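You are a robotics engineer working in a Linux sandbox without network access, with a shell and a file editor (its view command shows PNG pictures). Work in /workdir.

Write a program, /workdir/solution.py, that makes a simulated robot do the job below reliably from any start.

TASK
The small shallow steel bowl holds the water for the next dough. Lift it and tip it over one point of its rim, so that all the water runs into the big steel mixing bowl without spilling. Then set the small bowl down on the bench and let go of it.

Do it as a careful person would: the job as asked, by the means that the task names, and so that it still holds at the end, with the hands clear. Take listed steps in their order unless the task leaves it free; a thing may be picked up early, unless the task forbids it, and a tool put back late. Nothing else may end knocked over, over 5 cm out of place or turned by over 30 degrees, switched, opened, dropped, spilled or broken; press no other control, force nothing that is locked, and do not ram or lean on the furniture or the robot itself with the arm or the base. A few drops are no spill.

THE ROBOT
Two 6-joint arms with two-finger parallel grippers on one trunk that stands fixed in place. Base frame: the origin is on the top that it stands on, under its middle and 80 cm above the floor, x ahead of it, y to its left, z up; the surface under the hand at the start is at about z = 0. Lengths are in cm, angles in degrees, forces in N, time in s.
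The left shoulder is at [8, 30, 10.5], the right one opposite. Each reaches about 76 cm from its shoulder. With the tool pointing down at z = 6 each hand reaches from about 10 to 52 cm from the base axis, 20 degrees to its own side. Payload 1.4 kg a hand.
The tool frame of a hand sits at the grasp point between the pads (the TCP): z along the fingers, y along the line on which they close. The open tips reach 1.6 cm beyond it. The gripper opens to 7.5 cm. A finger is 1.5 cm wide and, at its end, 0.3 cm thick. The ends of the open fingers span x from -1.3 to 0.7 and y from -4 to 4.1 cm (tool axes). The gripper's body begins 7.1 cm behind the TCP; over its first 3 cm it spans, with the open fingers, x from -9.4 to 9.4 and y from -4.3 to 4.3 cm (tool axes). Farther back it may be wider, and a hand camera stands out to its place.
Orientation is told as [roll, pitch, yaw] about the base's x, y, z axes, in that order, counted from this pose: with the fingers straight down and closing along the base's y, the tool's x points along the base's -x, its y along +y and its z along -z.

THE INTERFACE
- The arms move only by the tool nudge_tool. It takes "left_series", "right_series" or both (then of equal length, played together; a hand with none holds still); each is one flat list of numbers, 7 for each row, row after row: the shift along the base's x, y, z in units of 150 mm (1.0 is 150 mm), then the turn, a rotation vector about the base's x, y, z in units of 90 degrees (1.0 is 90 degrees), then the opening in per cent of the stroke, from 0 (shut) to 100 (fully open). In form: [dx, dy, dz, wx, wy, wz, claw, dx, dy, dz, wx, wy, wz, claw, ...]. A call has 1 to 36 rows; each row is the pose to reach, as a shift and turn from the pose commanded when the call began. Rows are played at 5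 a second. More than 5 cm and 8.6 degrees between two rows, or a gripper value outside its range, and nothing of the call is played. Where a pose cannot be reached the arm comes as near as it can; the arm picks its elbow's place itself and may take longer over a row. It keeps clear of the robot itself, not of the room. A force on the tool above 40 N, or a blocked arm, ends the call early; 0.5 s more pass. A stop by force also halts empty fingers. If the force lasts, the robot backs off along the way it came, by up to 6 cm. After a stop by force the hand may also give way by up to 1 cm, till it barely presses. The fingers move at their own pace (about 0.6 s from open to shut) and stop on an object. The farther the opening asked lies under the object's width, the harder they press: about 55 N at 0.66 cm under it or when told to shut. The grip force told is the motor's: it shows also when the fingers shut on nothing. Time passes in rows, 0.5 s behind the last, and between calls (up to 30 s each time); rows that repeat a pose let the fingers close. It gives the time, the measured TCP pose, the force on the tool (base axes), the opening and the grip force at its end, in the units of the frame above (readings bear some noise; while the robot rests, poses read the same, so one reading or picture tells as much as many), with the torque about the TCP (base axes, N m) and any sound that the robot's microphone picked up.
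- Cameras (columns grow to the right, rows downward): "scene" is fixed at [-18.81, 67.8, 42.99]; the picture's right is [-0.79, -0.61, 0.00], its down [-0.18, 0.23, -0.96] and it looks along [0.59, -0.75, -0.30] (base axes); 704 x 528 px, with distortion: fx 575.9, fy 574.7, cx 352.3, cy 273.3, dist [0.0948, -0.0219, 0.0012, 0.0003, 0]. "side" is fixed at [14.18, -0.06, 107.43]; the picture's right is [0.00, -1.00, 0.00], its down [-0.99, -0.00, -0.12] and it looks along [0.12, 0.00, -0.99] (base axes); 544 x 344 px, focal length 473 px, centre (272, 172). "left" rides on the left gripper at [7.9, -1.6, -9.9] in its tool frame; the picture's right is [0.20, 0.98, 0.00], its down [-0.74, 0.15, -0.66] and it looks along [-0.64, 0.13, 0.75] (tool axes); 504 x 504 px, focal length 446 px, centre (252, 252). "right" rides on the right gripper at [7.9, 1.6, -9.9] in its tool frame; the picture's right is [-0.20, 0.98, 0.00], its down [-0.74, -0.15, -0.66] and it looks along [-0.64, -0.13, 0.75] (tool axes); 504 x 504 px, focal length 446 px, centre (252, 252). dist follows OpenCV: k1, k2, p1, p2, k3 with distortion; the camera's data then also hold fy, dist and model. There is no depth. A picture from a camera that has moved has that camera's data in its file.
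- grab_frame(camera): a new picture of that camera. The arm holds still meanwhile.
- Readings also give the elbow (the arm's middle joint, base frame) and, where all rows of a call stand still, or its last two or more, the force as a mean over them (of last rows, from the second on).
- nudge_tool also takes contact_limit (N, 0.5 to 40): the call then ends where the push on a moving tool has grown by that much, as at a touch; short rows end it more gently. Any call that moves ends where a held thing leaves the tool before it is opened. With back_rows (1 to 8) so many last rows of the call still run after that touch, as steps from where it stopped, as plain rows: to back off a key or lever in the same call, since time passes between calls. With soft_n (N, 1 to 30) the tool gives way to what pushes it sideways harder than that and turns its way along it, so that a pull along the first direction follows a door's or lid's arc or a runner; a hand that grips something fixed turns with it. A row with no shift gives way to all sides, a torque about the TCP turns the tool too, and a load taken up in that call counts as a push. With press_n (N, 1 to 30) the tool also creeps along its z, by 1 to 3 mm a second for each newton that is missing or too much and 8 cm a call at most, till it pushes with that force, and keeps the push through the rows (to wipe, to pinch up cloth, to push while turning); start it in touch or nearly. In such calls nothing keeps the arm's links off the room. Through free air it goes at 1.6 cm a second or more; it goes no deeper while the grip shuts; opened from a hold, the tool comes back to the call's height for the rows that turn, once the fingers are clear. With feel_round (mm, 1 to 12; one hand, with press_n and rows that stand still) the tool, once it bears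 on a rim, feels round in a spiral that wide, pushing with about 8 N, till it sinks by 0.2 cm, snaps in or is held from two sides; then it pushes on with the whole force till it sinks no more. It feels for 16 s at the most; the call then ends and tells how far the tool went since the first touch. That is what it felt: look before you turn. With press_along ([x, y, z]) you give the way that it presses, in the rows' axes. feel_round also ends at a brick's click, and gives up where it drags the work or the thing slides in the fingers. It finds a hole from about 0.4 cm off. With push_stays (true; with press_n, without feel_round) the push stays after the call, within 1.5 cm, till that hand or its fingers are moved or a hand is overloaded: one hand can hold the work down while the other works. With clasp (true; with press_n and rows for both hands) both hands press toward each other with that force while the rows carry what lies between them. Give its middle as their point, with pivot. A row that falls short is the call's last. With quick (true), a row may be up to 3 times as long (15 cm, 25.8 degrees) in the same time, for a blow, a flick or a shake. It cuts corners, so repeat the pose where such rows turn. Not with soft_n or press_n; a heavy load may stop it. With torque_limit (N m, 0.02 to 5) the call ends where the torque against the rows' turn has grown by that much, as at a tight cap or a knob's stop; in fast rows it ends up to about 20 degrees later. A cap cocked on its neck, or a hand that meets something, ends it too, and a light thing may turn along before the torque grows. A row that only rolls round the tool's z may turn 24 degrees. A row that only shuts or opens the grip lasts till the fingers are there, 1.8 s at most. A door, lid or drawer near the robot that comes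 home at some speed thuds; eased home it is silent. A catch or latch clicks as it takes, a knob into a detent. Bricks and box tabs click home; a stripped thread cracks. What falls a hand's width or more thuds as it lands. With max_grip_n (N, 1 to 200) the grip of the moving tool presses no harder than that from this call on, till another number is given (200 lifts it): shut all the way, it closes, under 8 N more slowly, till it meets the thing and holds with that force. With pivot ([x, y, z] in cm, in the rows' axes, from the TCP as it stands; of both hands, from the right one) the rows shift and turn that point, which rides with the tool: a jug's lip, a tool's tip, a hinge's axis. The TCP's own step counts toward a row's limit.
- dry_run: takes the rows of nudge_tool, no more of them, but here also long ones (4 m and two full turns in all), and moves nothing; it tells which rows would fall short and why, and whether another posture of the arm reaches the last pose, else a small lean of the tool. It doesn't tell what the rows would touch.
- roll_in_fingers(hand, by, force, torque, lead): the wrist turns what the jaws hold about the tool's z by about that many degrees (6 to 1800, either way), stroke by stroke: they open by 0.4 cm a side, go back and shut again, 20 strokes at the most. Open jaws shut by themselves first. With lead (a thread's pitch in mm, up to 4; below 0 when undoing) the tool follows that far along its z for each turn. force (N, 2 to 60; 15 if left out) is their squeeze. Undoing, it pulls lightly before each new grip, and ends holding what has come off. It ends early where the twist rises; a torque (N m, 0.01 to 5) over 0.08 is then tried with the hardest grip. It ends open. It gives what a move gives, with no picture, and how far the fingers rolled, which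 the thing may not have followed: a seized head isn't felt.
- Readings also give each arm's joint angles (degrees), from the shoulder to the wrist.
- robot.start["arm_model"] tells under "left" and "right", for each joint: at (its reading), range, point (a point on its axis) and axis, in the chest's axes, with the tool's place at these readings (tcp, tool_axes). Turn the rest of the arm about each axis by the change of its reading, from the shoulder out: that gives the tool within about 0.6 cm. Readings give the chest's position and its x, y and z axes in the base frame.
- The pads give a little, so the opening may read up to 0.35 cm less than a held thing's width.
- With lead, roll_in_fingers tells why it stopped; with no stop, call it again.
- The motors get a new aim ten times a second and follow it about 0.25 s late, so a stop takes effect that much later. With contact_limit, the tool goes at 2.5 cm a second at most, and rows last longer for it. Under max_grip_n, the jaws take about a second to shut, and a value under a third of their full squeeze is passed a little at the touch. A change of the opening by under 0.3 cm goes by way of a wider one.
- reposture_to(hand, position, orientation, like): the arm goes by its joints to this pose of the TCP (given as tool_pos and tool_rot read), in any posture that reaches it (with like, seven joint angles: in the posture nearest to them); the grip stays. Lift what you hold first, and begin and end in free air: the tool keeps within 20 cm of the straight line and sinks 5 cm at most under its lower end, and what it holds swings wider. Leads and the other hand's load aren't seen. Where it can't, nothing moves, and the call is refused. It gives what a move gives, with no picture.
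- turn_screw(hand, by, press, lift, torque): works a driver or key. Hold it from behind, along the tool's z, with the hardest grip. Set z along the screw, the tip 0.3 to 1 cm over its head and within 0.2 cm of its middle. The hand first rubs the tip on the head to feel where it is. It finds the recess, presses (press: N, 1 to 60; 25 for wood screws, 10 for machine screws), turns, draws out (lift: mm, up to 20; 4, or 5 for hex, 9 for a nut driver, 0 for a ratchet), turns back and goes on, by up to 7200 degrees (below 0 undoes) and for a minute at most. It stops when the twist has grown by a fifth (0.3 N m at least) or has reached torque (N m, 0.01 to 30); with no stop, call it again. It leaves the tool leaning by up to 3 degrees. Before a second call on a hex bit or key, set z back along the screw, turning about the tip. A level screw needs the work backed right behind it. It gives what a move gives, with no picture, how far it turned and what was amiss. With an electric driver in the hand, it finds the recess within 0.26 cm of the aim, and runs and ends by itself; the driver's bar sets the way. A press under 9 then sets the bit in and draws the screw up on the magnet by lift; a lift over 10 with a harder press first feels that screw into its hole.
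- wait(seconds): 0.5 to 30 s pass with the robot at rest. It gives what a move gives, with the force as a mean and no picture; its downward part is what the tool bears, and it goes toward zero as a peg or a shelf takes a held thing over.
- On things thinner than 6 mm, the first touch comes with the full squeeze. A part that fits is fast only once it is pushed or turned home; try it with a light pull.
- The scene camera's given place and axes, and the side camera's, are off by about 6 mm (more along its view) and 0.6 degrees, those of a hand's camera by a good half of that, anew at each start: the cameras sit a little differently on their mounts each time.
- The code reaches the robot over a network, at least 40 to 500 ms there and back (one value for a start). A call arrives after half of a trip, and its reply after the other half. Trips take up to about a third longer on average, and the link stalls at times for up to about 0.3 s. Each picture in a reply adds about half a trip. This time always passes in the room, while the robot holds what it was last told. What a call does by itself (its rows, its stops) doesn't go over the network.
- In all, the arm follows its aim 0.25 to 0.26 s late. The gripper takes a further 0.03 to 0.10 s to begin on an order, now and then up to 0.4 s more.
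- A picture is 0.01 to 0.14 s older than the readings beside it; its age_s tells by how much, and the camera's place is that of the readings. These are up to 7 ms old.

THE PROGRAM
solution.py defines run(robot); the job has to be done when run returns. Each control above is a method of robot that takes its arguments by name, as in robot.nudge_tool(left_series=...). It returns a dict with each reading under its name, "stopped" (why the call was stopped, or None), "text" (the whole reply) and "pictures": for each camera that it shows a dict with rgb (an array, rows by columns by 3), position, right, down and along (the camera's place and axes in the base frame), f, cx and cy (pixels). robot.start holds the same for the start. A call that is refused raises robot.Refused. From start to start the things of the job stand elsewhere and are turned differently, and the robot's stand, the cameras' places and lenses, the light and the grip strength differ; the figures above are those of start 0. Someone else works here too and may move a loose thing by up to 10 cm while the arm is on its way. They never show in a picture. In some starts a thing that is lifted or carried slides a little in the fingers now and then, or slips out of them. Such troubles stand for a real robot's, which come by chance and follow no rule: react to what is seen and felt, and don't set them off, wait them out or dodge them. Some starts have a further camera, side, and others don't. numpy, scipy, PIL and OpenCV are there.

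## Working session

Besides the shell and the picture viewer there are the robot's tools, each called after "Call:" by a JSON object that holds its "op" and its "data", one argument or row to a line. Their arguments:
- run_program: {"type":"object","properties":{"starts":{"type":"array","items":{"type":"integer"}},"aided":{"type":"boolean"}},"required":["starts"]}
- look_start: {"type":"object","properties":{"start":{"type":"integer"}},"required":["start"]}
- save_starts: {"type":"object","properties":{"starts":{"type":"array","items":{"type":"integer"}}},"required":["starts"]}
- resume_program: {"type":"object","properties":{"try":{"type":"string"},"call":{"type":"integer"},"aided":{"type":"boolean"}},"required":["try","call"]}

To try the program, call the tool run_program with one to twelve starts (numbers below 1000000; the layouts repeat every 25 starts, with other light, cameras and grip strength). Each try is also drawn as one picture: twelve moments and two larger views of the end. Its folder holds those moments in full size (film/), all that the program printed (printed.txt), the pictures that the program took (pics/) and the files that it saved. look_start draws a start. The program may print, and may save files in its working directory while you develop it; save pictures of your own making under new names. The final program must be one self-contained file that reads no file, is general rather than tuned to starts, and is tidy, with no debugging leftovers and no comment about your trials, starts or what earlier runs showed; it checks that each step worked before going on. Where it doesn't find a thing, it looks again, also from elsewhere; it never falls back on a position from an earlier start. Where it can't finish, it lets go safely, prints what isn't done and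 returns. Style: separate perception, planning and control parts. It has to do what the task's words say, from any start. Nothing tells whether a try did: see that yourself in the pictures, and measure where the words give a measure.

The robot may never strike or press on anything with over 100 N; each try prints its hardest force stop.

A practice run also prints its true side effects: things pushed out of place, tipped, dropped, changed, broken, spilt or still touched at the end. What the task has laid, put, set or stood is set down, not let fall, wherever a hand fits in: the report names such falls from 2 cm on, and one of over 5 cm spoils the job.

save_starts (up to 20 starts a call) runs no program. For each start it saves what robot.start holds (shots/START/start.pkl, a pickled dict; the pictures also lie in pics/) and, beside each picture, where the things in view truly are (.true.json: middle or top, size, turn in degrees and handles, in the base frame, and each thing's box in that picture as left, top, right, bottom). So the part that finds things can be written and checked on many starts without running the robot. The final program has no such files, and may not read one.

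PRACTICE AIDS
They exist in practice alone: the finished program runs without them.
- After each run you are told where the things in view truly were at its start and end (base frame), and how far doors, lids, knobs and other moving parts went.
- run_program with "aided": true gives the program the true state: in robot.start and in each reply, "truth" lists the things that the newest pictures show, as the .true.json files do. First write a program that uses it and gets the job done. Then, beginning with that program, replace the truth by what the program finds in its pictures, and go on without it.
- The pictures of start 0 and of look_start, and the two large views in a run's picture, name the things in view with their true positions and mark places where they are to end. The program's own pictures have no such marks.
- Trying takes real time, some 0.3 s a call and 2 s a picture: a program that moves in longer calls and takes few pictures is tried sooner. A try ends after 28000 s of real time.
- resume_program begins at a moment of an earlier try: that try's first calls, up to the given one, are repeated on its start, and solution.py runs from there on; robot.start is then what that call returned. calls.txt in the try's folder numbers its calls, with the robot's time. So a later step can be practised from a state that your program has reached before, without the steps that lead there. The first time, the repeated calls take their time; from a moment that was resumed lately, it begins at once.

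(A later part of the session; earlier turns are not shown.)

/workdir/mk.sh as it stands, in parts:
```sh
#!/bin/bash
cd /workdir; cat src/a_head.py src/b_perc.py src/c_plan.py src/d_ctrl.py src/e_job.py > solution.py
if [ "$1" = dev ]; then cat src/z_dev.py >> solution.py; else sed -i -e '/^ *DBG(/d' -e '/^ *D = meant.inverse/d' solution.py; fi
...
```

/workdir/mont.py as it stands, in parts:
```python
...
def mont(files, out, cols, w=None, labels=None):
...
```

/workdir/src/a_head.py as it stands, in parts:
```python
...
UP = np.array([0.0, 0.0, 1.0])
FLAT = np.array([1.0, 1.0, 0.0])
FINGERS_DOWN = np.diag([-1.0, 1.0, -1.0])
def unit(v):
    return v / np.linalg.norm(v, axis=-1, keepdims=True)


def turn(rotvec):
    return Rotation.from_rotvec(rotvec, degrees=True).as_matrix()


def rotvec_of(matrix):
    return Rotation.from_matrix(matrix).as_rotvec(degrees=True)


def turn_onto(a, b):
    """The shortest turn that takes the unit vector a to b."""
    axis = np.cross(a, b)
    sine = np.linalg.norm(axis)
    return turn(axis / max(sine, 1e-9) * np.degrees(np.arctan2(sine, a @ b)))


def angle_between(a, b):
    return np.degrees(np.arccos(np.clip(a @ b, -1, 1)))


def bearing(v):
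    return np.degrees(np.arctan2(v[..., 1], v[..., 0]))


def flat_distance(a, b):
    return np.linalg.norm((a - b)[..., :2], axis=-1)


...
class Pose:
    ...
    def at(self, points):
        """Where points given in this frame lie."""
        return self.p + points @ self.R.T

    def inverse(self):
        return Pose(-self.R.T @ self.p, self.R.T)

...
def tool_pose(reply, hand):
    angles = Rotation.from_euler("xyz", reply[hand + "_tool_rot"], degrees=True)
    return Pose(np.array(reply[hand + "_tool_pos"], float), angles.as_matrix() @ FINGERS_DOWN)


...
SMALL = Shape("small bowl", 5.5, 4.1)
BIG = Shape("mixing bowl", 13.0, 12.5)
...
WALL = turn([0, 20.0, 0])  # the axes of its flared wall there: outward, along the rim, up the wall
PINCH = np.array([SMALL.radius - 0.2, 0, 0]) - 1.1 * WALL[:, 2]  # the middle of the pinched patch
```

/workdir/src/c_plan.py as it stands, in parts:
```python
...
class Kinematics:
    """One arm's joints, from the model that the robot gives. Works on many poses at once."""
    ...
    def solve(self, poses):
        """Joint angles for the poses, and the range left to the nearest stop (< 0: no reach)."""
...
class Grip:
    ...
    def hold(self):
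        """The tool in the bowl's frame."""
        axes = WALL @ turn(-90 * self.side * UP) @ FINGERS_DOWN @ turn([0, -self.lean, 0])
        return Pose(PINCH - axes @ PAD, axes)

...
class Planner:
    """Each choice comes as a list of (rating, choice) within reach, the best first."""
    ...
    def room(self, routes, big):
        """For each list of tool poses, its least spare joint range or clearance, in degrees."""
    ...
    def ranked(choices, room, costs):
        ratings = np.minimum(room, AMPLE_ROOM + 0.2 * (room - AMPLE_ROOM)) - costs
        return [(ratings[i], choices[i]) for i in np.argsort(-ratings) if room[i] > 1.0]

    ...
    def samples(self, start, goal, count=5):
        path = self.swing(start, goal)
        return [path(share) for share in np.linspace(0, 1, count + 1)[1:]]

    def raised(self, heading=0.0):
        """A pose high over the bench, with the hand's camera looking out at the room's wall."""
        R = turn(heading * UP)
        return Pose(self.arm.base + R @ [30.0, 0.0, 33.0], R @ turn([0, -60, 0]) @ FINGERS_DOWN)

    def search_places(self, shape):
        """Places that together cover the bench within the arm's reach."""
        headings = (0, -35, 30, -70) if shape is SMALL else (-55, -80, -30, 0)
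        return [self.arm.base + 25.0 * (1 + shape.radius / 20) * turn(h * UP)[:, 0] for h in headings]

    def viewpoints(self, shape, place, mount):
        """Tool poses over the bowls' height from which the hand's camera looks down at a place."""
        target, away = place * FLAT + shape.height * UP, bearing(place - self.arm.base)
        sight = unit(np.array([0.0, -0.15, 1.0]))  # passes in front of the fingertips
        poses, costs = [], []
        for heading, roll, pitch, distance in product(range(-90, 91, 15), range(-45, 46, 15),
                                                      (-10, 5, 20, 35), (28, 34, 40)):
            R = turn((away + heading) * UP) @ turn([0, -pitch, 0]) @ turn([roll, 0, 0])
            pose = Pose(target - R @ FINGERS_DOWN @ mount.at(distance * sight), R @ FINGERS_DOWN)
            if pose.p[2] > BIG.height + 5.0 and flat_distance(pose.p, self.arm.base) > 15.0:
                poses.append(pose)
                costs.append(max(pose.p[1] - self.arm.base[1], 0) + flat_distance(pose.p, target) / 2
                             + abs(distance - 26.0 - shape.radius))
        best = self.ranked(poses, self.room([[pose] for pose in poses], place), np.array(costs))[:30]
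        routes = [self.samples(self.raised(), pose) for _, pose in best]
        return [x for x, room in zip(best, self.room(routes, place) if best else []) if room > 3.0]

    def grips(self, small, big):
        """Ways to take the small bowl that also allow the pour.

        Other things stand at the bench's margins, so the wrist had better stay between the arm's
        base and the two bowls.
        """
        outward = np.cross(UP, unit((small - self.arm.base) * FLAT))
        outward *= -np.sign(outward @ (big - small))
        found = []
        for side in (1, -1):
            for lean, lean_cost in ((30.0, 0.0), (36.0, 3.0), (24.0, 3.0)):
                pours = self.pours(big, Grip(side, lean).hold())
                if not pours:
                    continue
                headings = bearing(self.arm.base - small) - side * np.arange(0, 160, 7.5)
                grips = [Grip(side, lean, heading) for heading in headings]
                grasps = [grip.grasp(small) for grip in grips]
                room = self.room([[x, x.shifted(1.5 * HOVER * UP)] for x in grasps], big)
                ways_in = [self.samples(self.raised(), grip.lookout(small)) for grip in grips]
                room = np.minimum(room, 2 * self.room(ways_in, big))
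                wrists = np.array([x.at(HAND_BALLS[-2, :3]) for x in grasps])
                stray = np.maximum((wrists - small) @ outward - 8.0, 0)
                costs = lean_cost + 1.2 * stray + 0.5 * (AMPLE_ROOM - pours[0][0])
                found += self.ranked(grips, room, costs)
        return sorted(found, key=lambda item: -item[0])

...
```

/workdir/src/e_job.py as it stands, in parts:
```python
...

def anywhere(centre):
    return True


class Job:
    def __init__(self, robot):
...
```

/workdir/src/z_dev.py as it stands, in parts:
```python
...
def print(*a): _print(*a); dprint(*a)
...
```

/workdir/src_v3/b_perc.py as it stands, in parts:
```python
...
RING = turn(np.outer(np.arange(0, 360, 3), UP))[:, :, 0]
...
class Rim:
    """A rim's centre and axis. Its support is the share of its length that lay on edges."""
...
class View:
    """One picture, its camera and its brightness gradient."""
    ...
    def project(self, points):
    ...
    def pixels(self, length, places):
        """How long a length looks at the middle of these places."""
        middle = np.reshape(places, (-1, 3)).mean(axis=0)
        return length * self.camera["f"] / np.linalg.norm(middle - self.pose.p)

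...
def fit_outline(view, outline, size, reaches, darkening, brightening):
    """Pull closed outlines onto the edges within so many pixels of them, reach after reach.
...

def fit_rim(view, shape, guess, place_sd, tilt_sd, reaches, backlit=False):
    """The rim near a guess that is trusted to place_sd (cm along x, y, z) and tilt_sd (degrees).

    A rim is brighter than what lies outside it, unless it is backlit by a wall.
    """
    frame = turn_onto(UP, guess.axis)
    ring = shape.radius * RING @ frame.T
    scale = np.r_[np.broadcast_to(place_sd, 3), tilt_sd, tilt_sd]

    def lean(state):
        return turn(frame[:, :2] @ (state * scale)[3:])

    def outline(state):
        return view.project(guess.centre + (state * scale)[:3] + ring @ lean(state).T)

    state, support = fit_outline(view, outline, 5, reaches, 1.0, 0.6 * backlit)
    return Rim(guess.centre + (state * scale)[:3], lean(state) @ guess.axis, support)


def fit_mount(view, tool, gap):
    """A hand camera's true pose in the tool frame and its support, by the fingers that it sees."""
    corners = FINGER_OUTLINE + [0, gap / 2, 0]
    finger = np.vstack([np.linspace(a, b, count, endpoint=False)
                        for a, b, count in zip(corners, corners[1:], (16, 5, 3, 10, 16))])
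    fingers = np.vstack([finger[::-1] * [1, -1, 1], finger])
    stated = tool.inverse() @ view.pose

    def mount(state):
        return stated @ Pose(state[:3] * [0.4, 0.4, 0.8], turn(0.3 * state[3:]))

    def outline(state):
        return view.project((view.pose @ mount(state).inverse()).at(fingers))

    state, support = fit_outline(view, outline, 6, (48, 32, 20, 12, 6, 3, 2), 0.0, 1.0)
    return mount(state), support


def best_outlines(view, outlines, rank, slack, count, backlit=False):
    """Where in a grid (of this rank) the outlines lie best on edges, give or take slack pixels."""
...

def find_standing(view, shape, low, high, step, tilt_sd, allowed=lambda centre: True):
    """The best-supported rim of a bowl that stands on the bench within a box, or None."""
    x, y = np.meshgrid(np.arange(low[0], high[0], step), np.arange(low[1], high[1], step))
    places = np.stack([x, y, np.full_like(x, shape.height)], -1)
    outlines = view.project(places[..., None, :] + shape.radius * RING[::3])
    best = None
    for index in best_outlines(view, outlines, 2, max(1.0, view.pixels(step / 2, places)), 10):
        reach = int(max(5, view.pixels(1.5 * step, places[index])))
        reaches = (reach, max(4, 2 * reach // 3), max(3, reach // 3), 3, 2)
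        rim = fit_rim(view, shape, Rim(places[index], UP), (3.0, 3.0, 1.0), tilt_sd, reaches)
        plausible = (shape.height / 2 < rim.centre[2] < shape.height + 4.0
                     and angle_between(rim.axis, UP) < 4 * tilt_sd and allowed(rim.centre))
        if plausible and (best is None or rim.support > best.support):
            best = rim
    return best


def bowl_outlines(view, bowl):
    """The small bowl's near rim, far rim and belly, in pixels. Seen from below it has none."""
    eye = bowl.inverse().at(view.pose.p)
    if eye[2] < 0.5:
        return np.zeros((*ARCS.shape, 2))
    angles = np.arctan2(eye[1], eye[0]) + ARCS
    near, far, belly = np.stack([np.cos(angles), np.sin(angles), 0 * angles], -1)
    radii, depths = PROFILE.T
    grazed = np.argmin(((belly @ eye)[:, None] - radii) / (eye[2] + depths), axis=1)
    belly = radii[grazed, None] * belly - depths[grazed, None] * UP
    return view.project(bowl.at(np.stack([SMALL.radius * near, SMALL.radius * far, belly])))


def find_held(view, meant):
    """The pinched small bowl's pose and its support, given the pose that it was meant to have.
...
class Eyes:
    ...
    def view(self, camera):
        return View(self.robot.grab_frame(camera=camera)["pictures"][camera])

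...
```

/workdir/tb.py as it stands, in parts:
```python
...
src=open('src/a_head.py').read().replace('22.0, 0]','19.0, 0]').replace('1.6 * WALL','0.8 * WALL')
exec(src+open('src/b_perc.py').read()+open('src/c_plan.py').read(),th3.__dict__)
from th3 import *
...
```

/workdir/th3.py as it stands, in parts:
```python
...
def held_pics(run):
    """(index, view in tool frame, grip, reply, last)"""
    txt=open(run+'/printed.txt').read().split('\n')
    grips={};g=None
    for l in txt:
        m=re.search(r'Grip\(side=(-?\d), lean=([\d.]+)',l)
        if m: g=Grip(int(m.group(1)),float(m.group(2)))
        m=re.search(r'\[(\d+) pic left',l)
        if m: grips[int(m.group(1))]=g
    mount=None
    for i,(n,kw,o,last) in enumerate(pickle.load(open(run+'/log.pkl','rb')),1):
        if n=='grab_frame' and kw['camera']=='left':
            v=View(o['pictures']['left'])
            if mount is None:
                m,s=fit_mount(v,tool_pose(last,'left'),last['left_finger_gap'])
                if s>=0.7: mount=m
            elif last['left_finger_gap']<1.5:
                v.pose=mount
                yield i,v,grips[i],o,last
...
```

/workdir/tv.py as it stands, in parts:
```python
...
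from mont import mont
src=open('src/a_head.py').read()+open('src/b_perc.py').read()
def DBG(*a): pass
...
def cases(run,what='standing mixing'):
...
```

View /workdir/v/a.png

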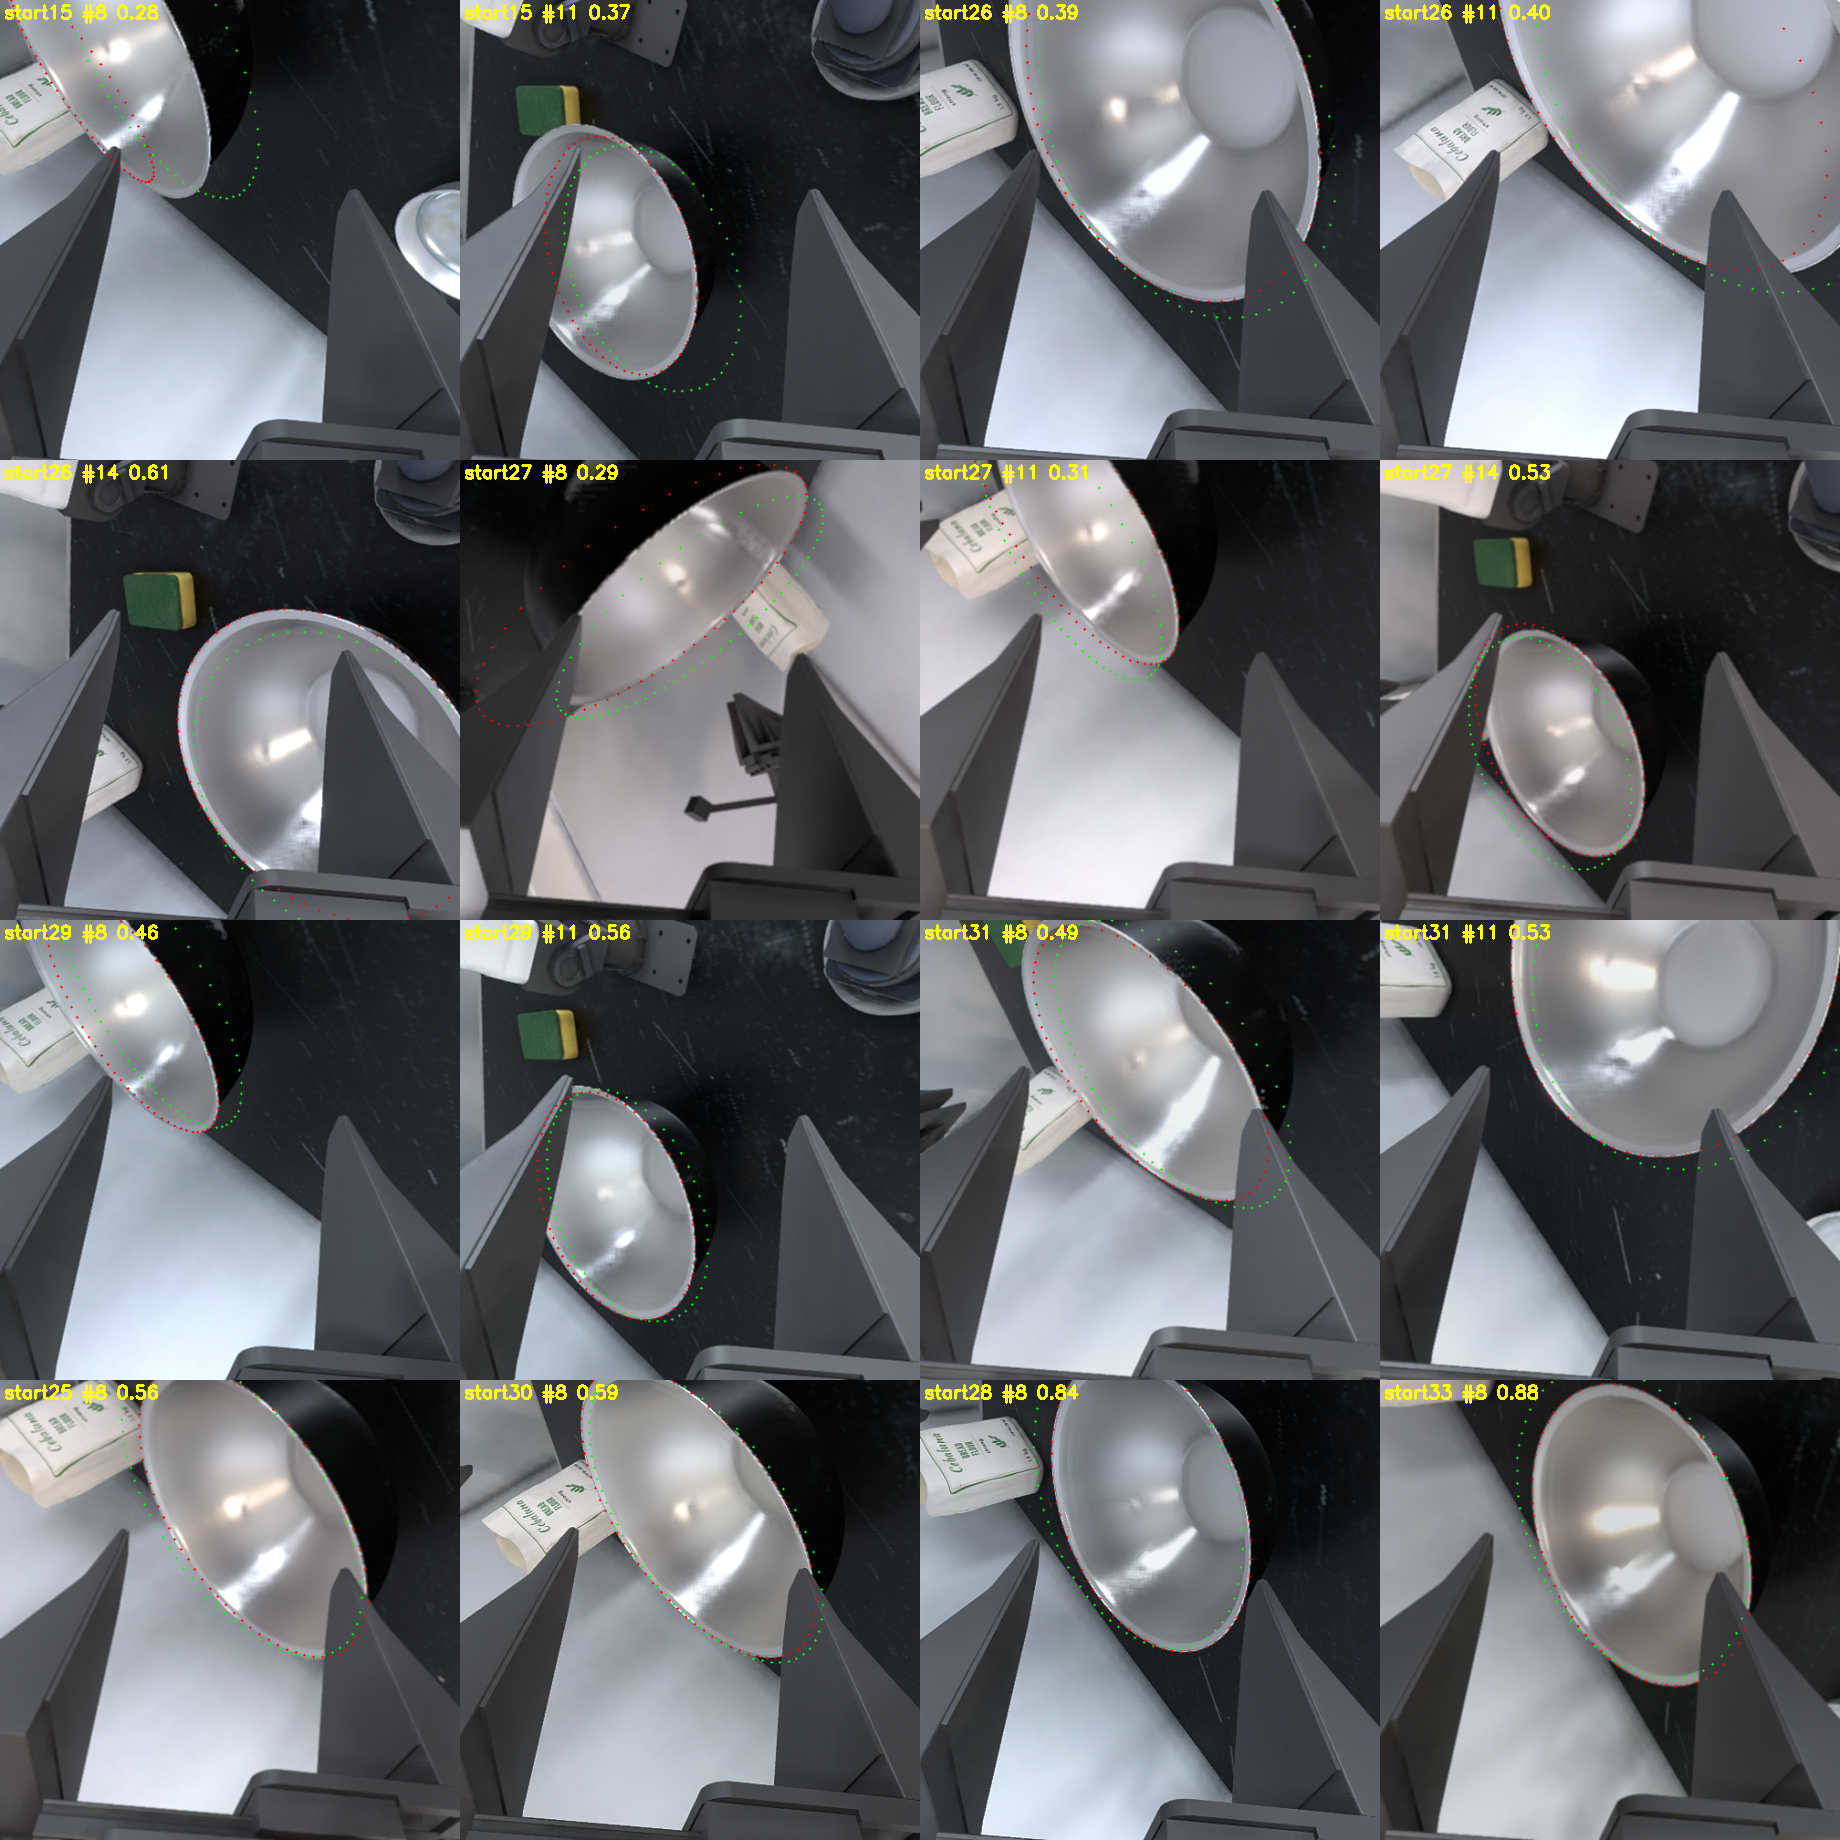

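```bash
cd /workdir; cat > tv2.py <<'E'
import sys,glob,time
from tv import *
np.set_printoptions(precision=2,suppress=True,linewidth=200)
import pickle,os
def load():
    if os.path.exists('cases.pkl'): return pickle.load(open('cases.pkl','rb'))
    out=[]
    for run in sorted(glob.glob('runs/012*')):
        for what,key in (('standing mixing','steel'),('standing small','small'),('under','steel')):
            for i,v,tr,l,tool in list(cases(run,what))[:4]:
                out.append((run[-7:],i,what,v.camera,(v.pose.p,v.pose.R),(tool.p,tool.R),tr[key]['centre']))
    pickle.dump(out,open('cases.pkl','wb'));return out
if __name__=='__main__':
  for run,i,what,cam,pose,tool,c in load():
    if sys.argv[1] not in what: continue
    v=View(cam);v.pose=Pose(*pose);tool=Pose(*tool)
    shape=SMALL if 'small' in what else BIG
    c=np.array(c)*FLAT+shape.height*UP
    span=18 if shape is BIG or np.linalg.norm(c-v.pose.p)>25 else 5
    t=time.time();rim=find_standing(v,shape,c-span+1.3,c+span+1.3,min(0.2+span/30,0.8),3.0);t=time.time()-t
    if rim is None: print(run,i,None);continue
    e=tool.p+turn_onto(rim.axis,UP)@(rim.centre-tool.p)-c
    print(run,i,'%.2f'%rim.support,e,'tilt %.1f'%angle_between(rim.axis,UP),'d%.0f el%.0f %.1fs'%(np.linalg.norm(c-v.pose.p),90-angle_between(unit(v.pose.p-c),UP),t))
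E
python3 tv2.py mixing > v/old_m.txt; python3 tv2.py small > v/old_s.txt
cp src/b_perc.py v/b_perc_old.py
python3 - <<'E'
def sub(f,a,b):
    s=open(f).read(); assert a in s,(f,a); open(f,'w').write(s.replace(a,b))
f='src/b_perc.py'
s=open(f).read()
a=s.index('def fit_rim(');b=s.index('def fit_mount(')
s=s[:a]+'''def fit_rim(view, shape, guess, place_sd, tilt_sd, reaches, backlit=False):
    """The rim near a guess that is trusted to place_sd (cm along x, y, z).

    The camera may be tilted by tilt_sd degrees. A rim is brighter than what lies outside it, unless
    it is backlit by a wall.
    """
    frame = turn_onto(UP, guess.axis)
    scale = np.r_[np.broadcast_to(place_sd, 3), tilt_sd, tilt_sd]

    def rim(state):
        shift, tilt = np.split(state * scale, [3])
        R = turn(frame[:, :2] @ tilt)
        return Pose(view.pose.p + R @ (guess.centre + shift - view.pose.p), R @ frame)

    state, support = fit_outline(view, lambda x: view.project(rim(x).at(shape.radius * RING)), 5,
                                 reaches, 1.0, 0.6 * backlit)
    return Rim(rim(state).p, rim(state).R[:, 2], support)


'''+s[b:]
a=s.index('def find_standing(');b=s.index('def bowl_outlines(')
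s=s[:a]+'''def find_standing(view, shape, low, high, step, tilt_sd, allowed=anywhere):
    """The best-supported rim of a bowl that stands on the bench within a box, or None."""
    x, y = np.meshgrid(np.arange(low[0], high[0], step), np.arange(low[1], high[1], step))
    eye = view.pose.p
    sights = np.stack([x, y, np.full_like(x, shape.height)], -1) - eye
    across = unit(np.cross(UP, sights.mean(axis=(0, 1))))
    nods = turn(np.outer(2.0 * np.arange(-int(tilt_sd), int(tilt_sd) + 1), across))
    rings = sights[..., None, :] + shape.radius * RING[::3]
    outlines = np.array([view.project(eye + rings @ nod.T) for nod in nods])
    slack = max(1.0, view.pixels(step / 2, eye + sights))
    best = None
    for nod, row, column in best_outlines(view, outlines, 3, slack, 10):
        guess = Rim(eye + nods[nod] @ sights[row, column], nods[nod] @ UP)
        reach = int(max(5, view.pixels(1.5 * step, guess.centre)))
        reaches = (reach, max(4, 2 * reach // 3), max(3, reach // 3), 3, 2)
        rim = fit_rim(view, shape, guess, (3.0, 3.0, 1.0), tilt_sd, reaches)
        height = eye[2] + (rim.centre - eye) @ rim.axis
        plausible = (shape.height / 2 < height < shape.height + 4.0
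                     and angle_between(rim.axis, UP) < 4 * tilt_sd and allowed(rim.centre))
        if plausible and (best is None or rim.support > best.support):
            best = rim
    return best


'''+s[b:]
s=s.replace('allowed=lambda centre: True','allowed=anywhere')
s=s.replace('def find_standing(','def anywhere(centre):\n    return True\n\n\ndef find_standing(')
open(f,'w').write(s)
sub('src/e_job.py','def anywhere(centre):\n    return True\n\n\n','')
E
python3 tv2.py mixing > v/new_m.txt; python3 tv2.py small > v/new_s.txt
paste <(cut -c1-45 v/old_m.txt) <(cut -d' ' -f3- v/new_m.txt); paste <(cut -c1-45 v/old_s.txt) <(cut -d' ' -f3- v/new_s.txt)
```

```text
start11 8 0.76 [ 0.96  0.64 -0.33] tilt 2.3 d	0.75 [ 0.97  0.6  -0.3 ] tilt 2.3 d41 el22 0.7s
start15 8 0.27 [ 12.34 -16.27   0.36] tilt 1.	0.47 [-0.72 -2.34  0.76] tilt 4.8 d38 el24 0.5s
start15 11 0.39 [ 0.39 -4.79  0.9 ] tilt 2.8 	0.82 [-1.81 -1.88  1.13] tilt 5.7 d43 el37 0.5s
start15 14 0.04 [ 9.62 14.26 -0.01] tilt 0.3 	0.07 [15.66 16.49 -0.44] tilt 6.2 d33 el41 0.5s
start15 17 None	None
start19 8 0.74 [-0.7  -1.18 -0.26] tilt 1.4 d	0.74 [-0.7  -1.17 -0.25] tilt 1.4 d35 el38 0.6s
start19 35 0.79 [-0.78 -1.19 -0.22] tilt 0.9 	0.79 [-0.77 -1.19 -0.21] tilt 0.9 d35 el39 0.5s
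start25 8 0.55 [ 1.05  0.15 -0.76] tilt 1.4 d	0.55 [ 1.03  0.14 -0.71] tilt 1.5 d34 el27 0.5s
start26 8 0.62 [-0.72 -0.72  1.08] tilt 3.8 d	0.63 [-0.72 -0.73  1.08] tilt 3.8 d29 el38 0.5s
start26 11 0.39 [ 1.09 -2.37  0.91] tilt 3.5 	0.46 [ 12.69 -14.04  -0.54] tilt 7.1 d27 el36 0.5s
start26 14 0.61 [-0.71 -0.5   0.87] tilt 4.0 	0.57 [-0.72 -0.68  0.35] tilt 3.9 d34 el49 0.5s
start27 8 0.34 [ 0.39  1.78 -0.01] tilt 2.9 d	0.66 [ 0.61 -0.11 -1.19] tilt 2.6 d35 el17 0.6s
start27 11 0.32 [-2.33  1.49  0.27] tilt 4.4 	0.52 [ 0.02 -0.22 -0.76] tilt 3.6 d41 el22 0.5s
start27 14 0.45 [-0.99  1.21 -0.56] tilt 2.9 	0.84 [-0.01  0.1  -0.26] tilt 3.0 d46 el34 0.5s
start28 8 0.84 [ 0.95  0.22 -0.66] tilt 2.0 d	0.84 [ 0.95  0.22 -0.66] tilt 2.0 d37 el36 0.5s
start29 8 0.45 [ 3.32 -2.31 -0.9 ] tilt 2.7 d	0.55 [ 0.56 -0.62  0.89] tilt 3.7 d41 el22 0.5s
start29 11 0.55 [ 0.33 -0.95 -0.15] tilt 1.2 	0.71 [-0.21 -0.12  0.7 ] tilt 2.6 d46 el34 0.5s
start30 8 0.55 [-0.1  -0.43  0.16] tilt 0.8 d	0.53 [-0.1  -0.45  0.07] tilt 0.8 d34 el27 0.5s
start31 8 0.48 [ 0.44 -1.02 -0.25] tilt 3.5 d	0.72 [-0.61 -0.57  0.96] tilt 3.6 d34 el27 0.5s
start31 11 0.53 [-0.33 -0.5   0.65] tilt 2.7 	0.53 [-0.33 -0.48  0.61] tilt 2.8 d31 el55 0.6s
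start31 22 0.42 [ 1.12 -4.69  0.74] tilt 1.2 	0.69 [-0.73 -0.62  0.99] tilt 3.6 d35 el26 0.6s
start32 8 0.46 [ 1.51 -0.93 -0.1 ] tilt 2.7 d	0.64 [ 0.39 -0.44  0.98] tilt 3.8 d32 el29 0.5s
start32 11 0.60 [ 0.05 -1.38  0.06] tilt 1.5 	0.70 [-0.17 -0.32  0.68] tilt 2.6 d38 el42 0.5s
start33 8 0.88 [ 0.81  0.17 -0.78] tilt 2.6 d	0.88 [ 0.81  0.17 -0.77] tilt 2.6 d35 el38 0.6s
start11 12 1.00 [ 0.3  -0.21 -0.6 ] tilt 2.5 	1.00 [ 0.31 -0.13 -0.54] tilt 2.6 d28 el68 1.0s
start11 15 0.77 [ 0.15  0.37 -0.36] tilt 1.5 	0.77 [ 0.15  0.37 -0.36] tilt 1.5 d19 el42 0.4s
start11 43 0.78 [ 0.13  0.4  -0.36] tilt 1.5 	0.78 [ 0.13  0.4  -0.36] tilt 1.5 d18 el42 0.4s
start19 12 0.74 [-0.14 -0.1  -0.38] tilt 4.3 	0.73 [-0.13 -0.1  -0.39] tilt 4.3 d19 el44 0.3s
start19 39 0.73 [-0.05 -0.12 -0.35] tilt 4.2 	0.73 [-0.05 -0.12 -0.35] tilt 4.2 d19 el47 0.4s
start19 69 0.71 [-0.13 -0.06 -0.4 ] tilt 4.6 	0.72 [-0.13 -0.06 -0.4 ] tilt 4.6 d19 el46 0.3s
start25 12 0.84 [ 0.59  0.58 -0.16] tilt 3.0 	0.84 [ 0.59  0.58 -0.16] tilt 3.0 d19 el44 0.4s
start25 39 0.76 [ 0.66  0.62 -0.14] tilt 3.1 	0.76 [ 0.67  0.62 -0.14] tilt 3.1 d19 el44 0.3s
start26 18 0.59 [0.64 0.46 0.12] tilt 1.9 d19	0.73 [0.24 0.3  0.1 ] tilt 2.4 d19 el49 0.3s
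start26 50 0.71 [0.26 0.11 0.12] tilt 2.3 d19	0.71 [0.26 0.11 0.12] tilt 2.2 d19 el48 0.3s
start27 18 0.54 [-0.9   1.38 -0.06] tilt 2.3 	0.78 [ 0.22  0.91 -0.44] tilt 4.5 d19 el45 0.3s
start27 47 0.55 [-0.63  1.39 -0.06] tilt 2.4 	0.72 [ 0.31  1.06 -0.43] tilt 4.7 d18 el46 0.3s
start28 12 1.00 [ 0.39 -0.52 -1.06] tilt 2.5 	1.00 [ 0.41 -0.47 -1.02] tilt 2.6 d28 el63 0.5s
start28 15 0.75 [ 0.38  0.41 -0.43] tilt 2.8 	0.75 [ 0.38  0.41 -0.43] tilt 2.8 d19 el43 0.3s
start28 44 0.77 [ 0.32  0.54 -0.43] tilt 2.8 	0.76 [ 0.32  0.54 -0.43] tilt 2.8 d18 el45 0.3s
start29 15 0.79 [-0.08 -0.36  0.04] tilt 3.8 	0.79 [-0.1  -0.35  0.04] tilt 3.9 d18 el44 0.3s
start29 44 0.58 [ 1.14 -0.62  0.16] tilt 0.8 	0.79 [-0.04 -0.17  0.12] tilt 3.7 d19 el42 0.3s
start30 12 0.81 [ 0.1   0.   -0.41] tilt 0.6 	0.82 [ 0.1   0.   -0.41] tilt 0.6 d19 el44 0.3s
start30 41 0.75 [ 0.07  0.09 -0.39] tilt 0.6 	0.75 [ 0.07  0.09 -0.38] tilt 0.6 d19 el43 0.3s
start31 15 0.82 [-0.04 -0.3  -0.04] tilt 2.3 	0.82 [-0.04 -0.3  -0.04] tilt 2.3 d19 el44 0.3s
start31 26 0.78 [-0.24 -0.4  -0.46] tilt 2.7 	0.78 [-0.23 -0.41 -0.45] tilt 2.7 d19 el45 0.3s
start31 55 0.73 [-0.19 -0.42 -0.47] tilt 2.6 	0.74 [-0.18 -0.42 -0.46] tilt 2.5 d19 el42 0.3s
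start32 15 0.74 [-0.15 -0.65 -0.39] tilt 2.9 	0.75 [-0.18 -0.65 -0.39] tilt 3.0 d19 el45 0.3s
start32 42 0.81 [-0.23 -0.62 -0.33] tilt 3.2 	0.81 [-0.23 -0.62 -0.33] tilt 3.2 d19 el40 0.3s
start33 12 0.68 [ 0.04 -0.12 -0.82] tilt 3.1 	0.68 [ 0.07 -0.09 -0.83] tilt 3.0 d19 el48 0.3s
start33 44 0.69 [ 0.07 -0.19 -0.82] tilt 2.9 	0.69 [ 0.11 -0.17 -0.82] tilt 3.0 d18 el48 0.3s
```

```bash
cd /workdir; python3 - <<'E'
f='src/c_plan.py'
s=open(f).read()
a=s.index('    def viewpoints(');b=s.index('    def grips(')
s=s[:a]+'''    def viewpoints(self, shape, place, mount):
        """Tool poses over the bowls' height from which the hand's camera looks down at a place."""
        target, away = place * FLAT + shape.height * UP, bearing(place - self.arm.base)
        sight = mount.R @ unit(np.array([0.0, -0.1, 1.0]))  # passes in front of the fingertips
        poses, costs = [], []
        for heading, roll, pitch, distance in product(range(-90, 91, 15), range(-45, 46, 15),
                                                      (-10, 5, 20, 35), (30, 37, 44)):
            R = turn((away + heading) * UP) @ turn([0, -pitch, 0]) @ turn([roll, 0, 0]) @ FINGERS_DOWN
            p = target - R @ (mount.p + distance * sight)
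            if p[2] > BIG.height + 5.0 and flat_distance(p, self.arm.base) > 15.0:
                poses.append(Pose(p, R))
                costs.append(max(p[1] - self.arm.base[1], 0) + angle_between(R @ sight, -UP) / 2
                             + abs(distance - 26.0 - 1.4 * shape.radius))
        best = self.ranked(poses, self.room([[x] for x in poses], place), np.array(costs))[:30]
        routes = [self.samples(self.raised(), pose) for _, pose in best]
        return [x for x, room in zip(best, self.room(routes, place) if best else []) if room > 3.0]

'''+s[b:]
open(f,'w').write(s)
E
cat > tvp.py <<'E'
import pickle,time
def DBG(*a): pass
exec(open('src/a_head.py').read()+open('src/b_perc.py').read()+open('src/c_plan.py').read())
np.set_printoptions(precision=1,suppress=True,linewidth=200)
st=pickle.load(open('shots/0/start.pkl','rb'))
P=Planner(Kinematics(st,'left'))
mount=tool_pose(st,'left').inverse()@View(st['pictures']['left']).pose
for shape,places in ((BIG,[(21,-16),(37,-16),(21,2),(37,2),(29,-7),(42,-20),(17,-22)]),(SMALL,[(20,17),(38,17),(20,42),(38,42),(29,30),(15,27),(46,46)])):
    for pl in [np.array([*p,0.]) for p in places]+P.search_places(shape):
        t=time.time();v=P.viewpoints(shape,pl,mount)
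        if not v: print(shape.name,pl,None);continue
        r,pose=v[0];cam=pose@mount;d=cam.p-pl-shape.height*UP
        j,sp=P.arm.solve([pose])
        print(shape.name,pl,len(v),'rate %.0f d %.0f el %.0f'%(r,np.linalg.norm(d),90-angle_between(unit(d),UP)),pose.p,'spare',sp,j[0],'%.1fs'%(time.time()-t))
E
python3 tvp.py
```

```text
mixing bowl [ 21. -16.   0.] 30 rate -6 d 44 el 48 [ 7.  -0.9 35.9] spare [14.9] [ 70.3 -14.2  78.4  73.1  71.4  84.9] 0.3s
mixing bowl [ 37. -16.   0.] 30 rate -4 d 44 el 48 [19.4 -5.3 35.9] spare [17.4] [54.8 -0.1 66.6 70.6 71.7 85.2] 0.3s
mixing bowl [21.  2.  0.] 28 rate -14 d 30 el 48 [12.2  9.1 25.4] spare [20.8] [ 39.5 -38.2 116.   67.2  58.3  67.1] 0.3s
mixing bowl [37.  2.  0.] 29 rate -6 d 37 el 48 [21.8  6.9 30.7] spare [22.5] [ 33.4 -24.5  98.4  65.5  66.7  79.2] 0.3s
mixing bowl [29. -7.  0.] 30 rate -5 d 37 el 48 [15.8  1.9 30.7] spare [24.4] [ 50.2 -21.2  96.7  63.6  67.2  79.9] 0.3s
mixing bowl [ 42. -20.   0.] 30 rate -3 d 44 el 37 [ 18.9 -11.9  31.7] spare [27.9] [68.3  5.8 69.  60.1 92.9 85.8] 0.3s
mixing bowl [ 17. -22.   0.] 30 rate -5 d 44 el 36 [20.1  2.9 31. ] spare [25.4] [ 81.  -20.7  95.7  62.6 109.5 -83.9] 0.3s
mixing bowl [29.7 -3.8  0. ] 29 rate -6 d 37 el 48 [16.   4.4 30.7] spare [21.9] [ 46.1 -25.5  98.8  66.1  66.5  79. ] 0.3s
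mixing bowl [ 13.2 -10.6   0. ] 30 rate -11 d 37 el 48 [ 4.2  2.6 30.7] spare [21.9] [ 71.1 -25.5  98.8  66.1  66.5  79. ] 0.3s
mixing bowl [41.7  9.4  0. ] 29 rate -6 d 37 el 48 [25.9 11.  30.7] spare [21.9] [ 21.1 -25.5  98.8  66.1  66.5  79. ] 0.3s
mixing bowl [47.2 30.   0. ] 29 rate -6 d 37 el 48 [32.7 23.5 30.7] spare [21.9] [ -8.9 -25.5  98.8  66.1  66.5  79. ] 0.3s
small bowl [20. 17.  0.] 3 rate -10 d 30 el 58 [11.4 16.  18.9] spare [9.6] [ 40.6 -55.9 127.5  78.4  80.2  93. ] 0.1s
small bowl [38. 17.  0.] 30 rate 4 d 30 el 58 [29.5 15.1 18.9] spare [28.1] [ 11.9 -18.9 114.5  59.9  69.6  71.9] 0.2s
small bowl [20. 42.  0.] 2 rate -19 d 30 el 65 [22.7 35.8 19.9] spare [3.5] [-43.7 -34.4 115.2  84.5  79.6  89.5] 0.1s
small bowl [38. 42.  0.] 30 rate -1 d 30 el 58 [35.  33.8 18.9] spare [23.5] [-21.1 -23.2 118.   55.   81.1  94.5] 0.2s
small bowl [29. 30.  0.] 10 rate -2 d 30 el 58 [23.4 23.4 18.9] spare [17.3] [ -1.3 -47.9 127.   70.7  80.7  93.9] 0.1s
small bowl [15. 27.  0.] None
small bowl [46. 46.  0.] 30 rate -3 d 37 el 45 [40.  30.6 21.7] spare [27.3] [ -6.  -10.   99.3  60.7  94.8  88.2] 0.2s
small bowl [37.9 30.   0. ] 29 rate 3 d 30 el 58 [30.7 25.1 18.9] spare [25.3] [-11.7 -24.5 117.9  62.7  69.   70.5] 0.2s
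small bowl [32.1 11.7  0. ] 28 rate 3 d 30 el 58 [23.4 11.8 18.9] spare [25.3] [ 23.3 -24.5 117.9  62.7  69.   70.5] 0.2s
small bowl [33.6 45.9  0. ] 28 rate -5 d 30 el 58 [32.  37.4 18.9] spare [23.6] [-30.7 -28.3 120.7  57.3  81.   94.4] 0.2s
small bowl [16.9  0.   0. ] 28 rate 3 d 30 el 58 [ 9.8  5.1 18.9] spare [25.3] [ 58.3 -24.5 117.9  62.7  69.   70.5] 0.2s
```

```bash
cd /workdir; sed -i "s#run+'/printed.txt'#run+'/dbg.txt'#" th3.py; cat > th4.py <<'E'
from th3 import *
ims=[];lab=[]
for a in sys.argv[1:]:
    run,idx=a.split(':');idx=[int(x) for x in idx.split(',')]
    for i,v,g,o,last in held_pics(run):
        if i not in idx: continue
        meant=g.hold().inverse()
        b,sup=find_held(v,meant)
        D=meant.inverse()@b
        print(run[5:],i,round(sup,2),'shift',WALL.T@(D.at(PINCH)-PINCH),'rot',WALL.T@rotvec_of(D.R))
        im=np.ascontiguousarray(o['pictures']['left']['rgb'][:,:,::-1])
        for q in bowl_outlines(v,b)[:,::2].reshape(-1,2): cv2.circle(im,tuple(((q-0.5)*16).astype(int)),14,(0,0,255),-1,cv2.LINE_AA,4)
        ims.append(im[:380]);lab.append(run[9:]+' %d %.2f'%(i,sup))
mont(ims,'v/a.png',3,600,labels=lab)
E
python3 th4.py runs/012_start26:27,30,44 runs/012_start33:24,36,39 runs/012_start19:53 runs/012_start11:22,24
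```

```text
012_start26 27 0.25 shift [ 0.05 -0.    0.37] rot [ 0.61 -2.22 -0.13]
012_start26 30 0.45 shift [0.09 0.   0.1 ] rot [1.4  0.7  0.22]
012_start26 44 0.26 shift [ 0.07 -0.    0.34] rot [ 1.13 -1.97 -0.17]
012_start33 24 0.27 shift [ 0.15  0.   -1.98] rot [-0.19 -1.71 -0.25]
012_start33 36 0.27 shift [0.07 0.   0.31] rot [ 0.19 -2.2   1.12]
012_start33 39 0.53 shift [ 0.07 -0.    0.1 ] rot [0.16 0.45 0.9 ]
012_start19 53 0.29 shift [ 0.05  0.   -0.27] rot [ 4.24 -1.07 -0.06]
012_start11 22 0.37 shift [ 0.03 -0.    0.24] rot [-0.33  1.    0.23]
012_start11 24 0.28 shift [ 0.02 -0.    0.24] rot [-0.1   0.6  -0.45]
```

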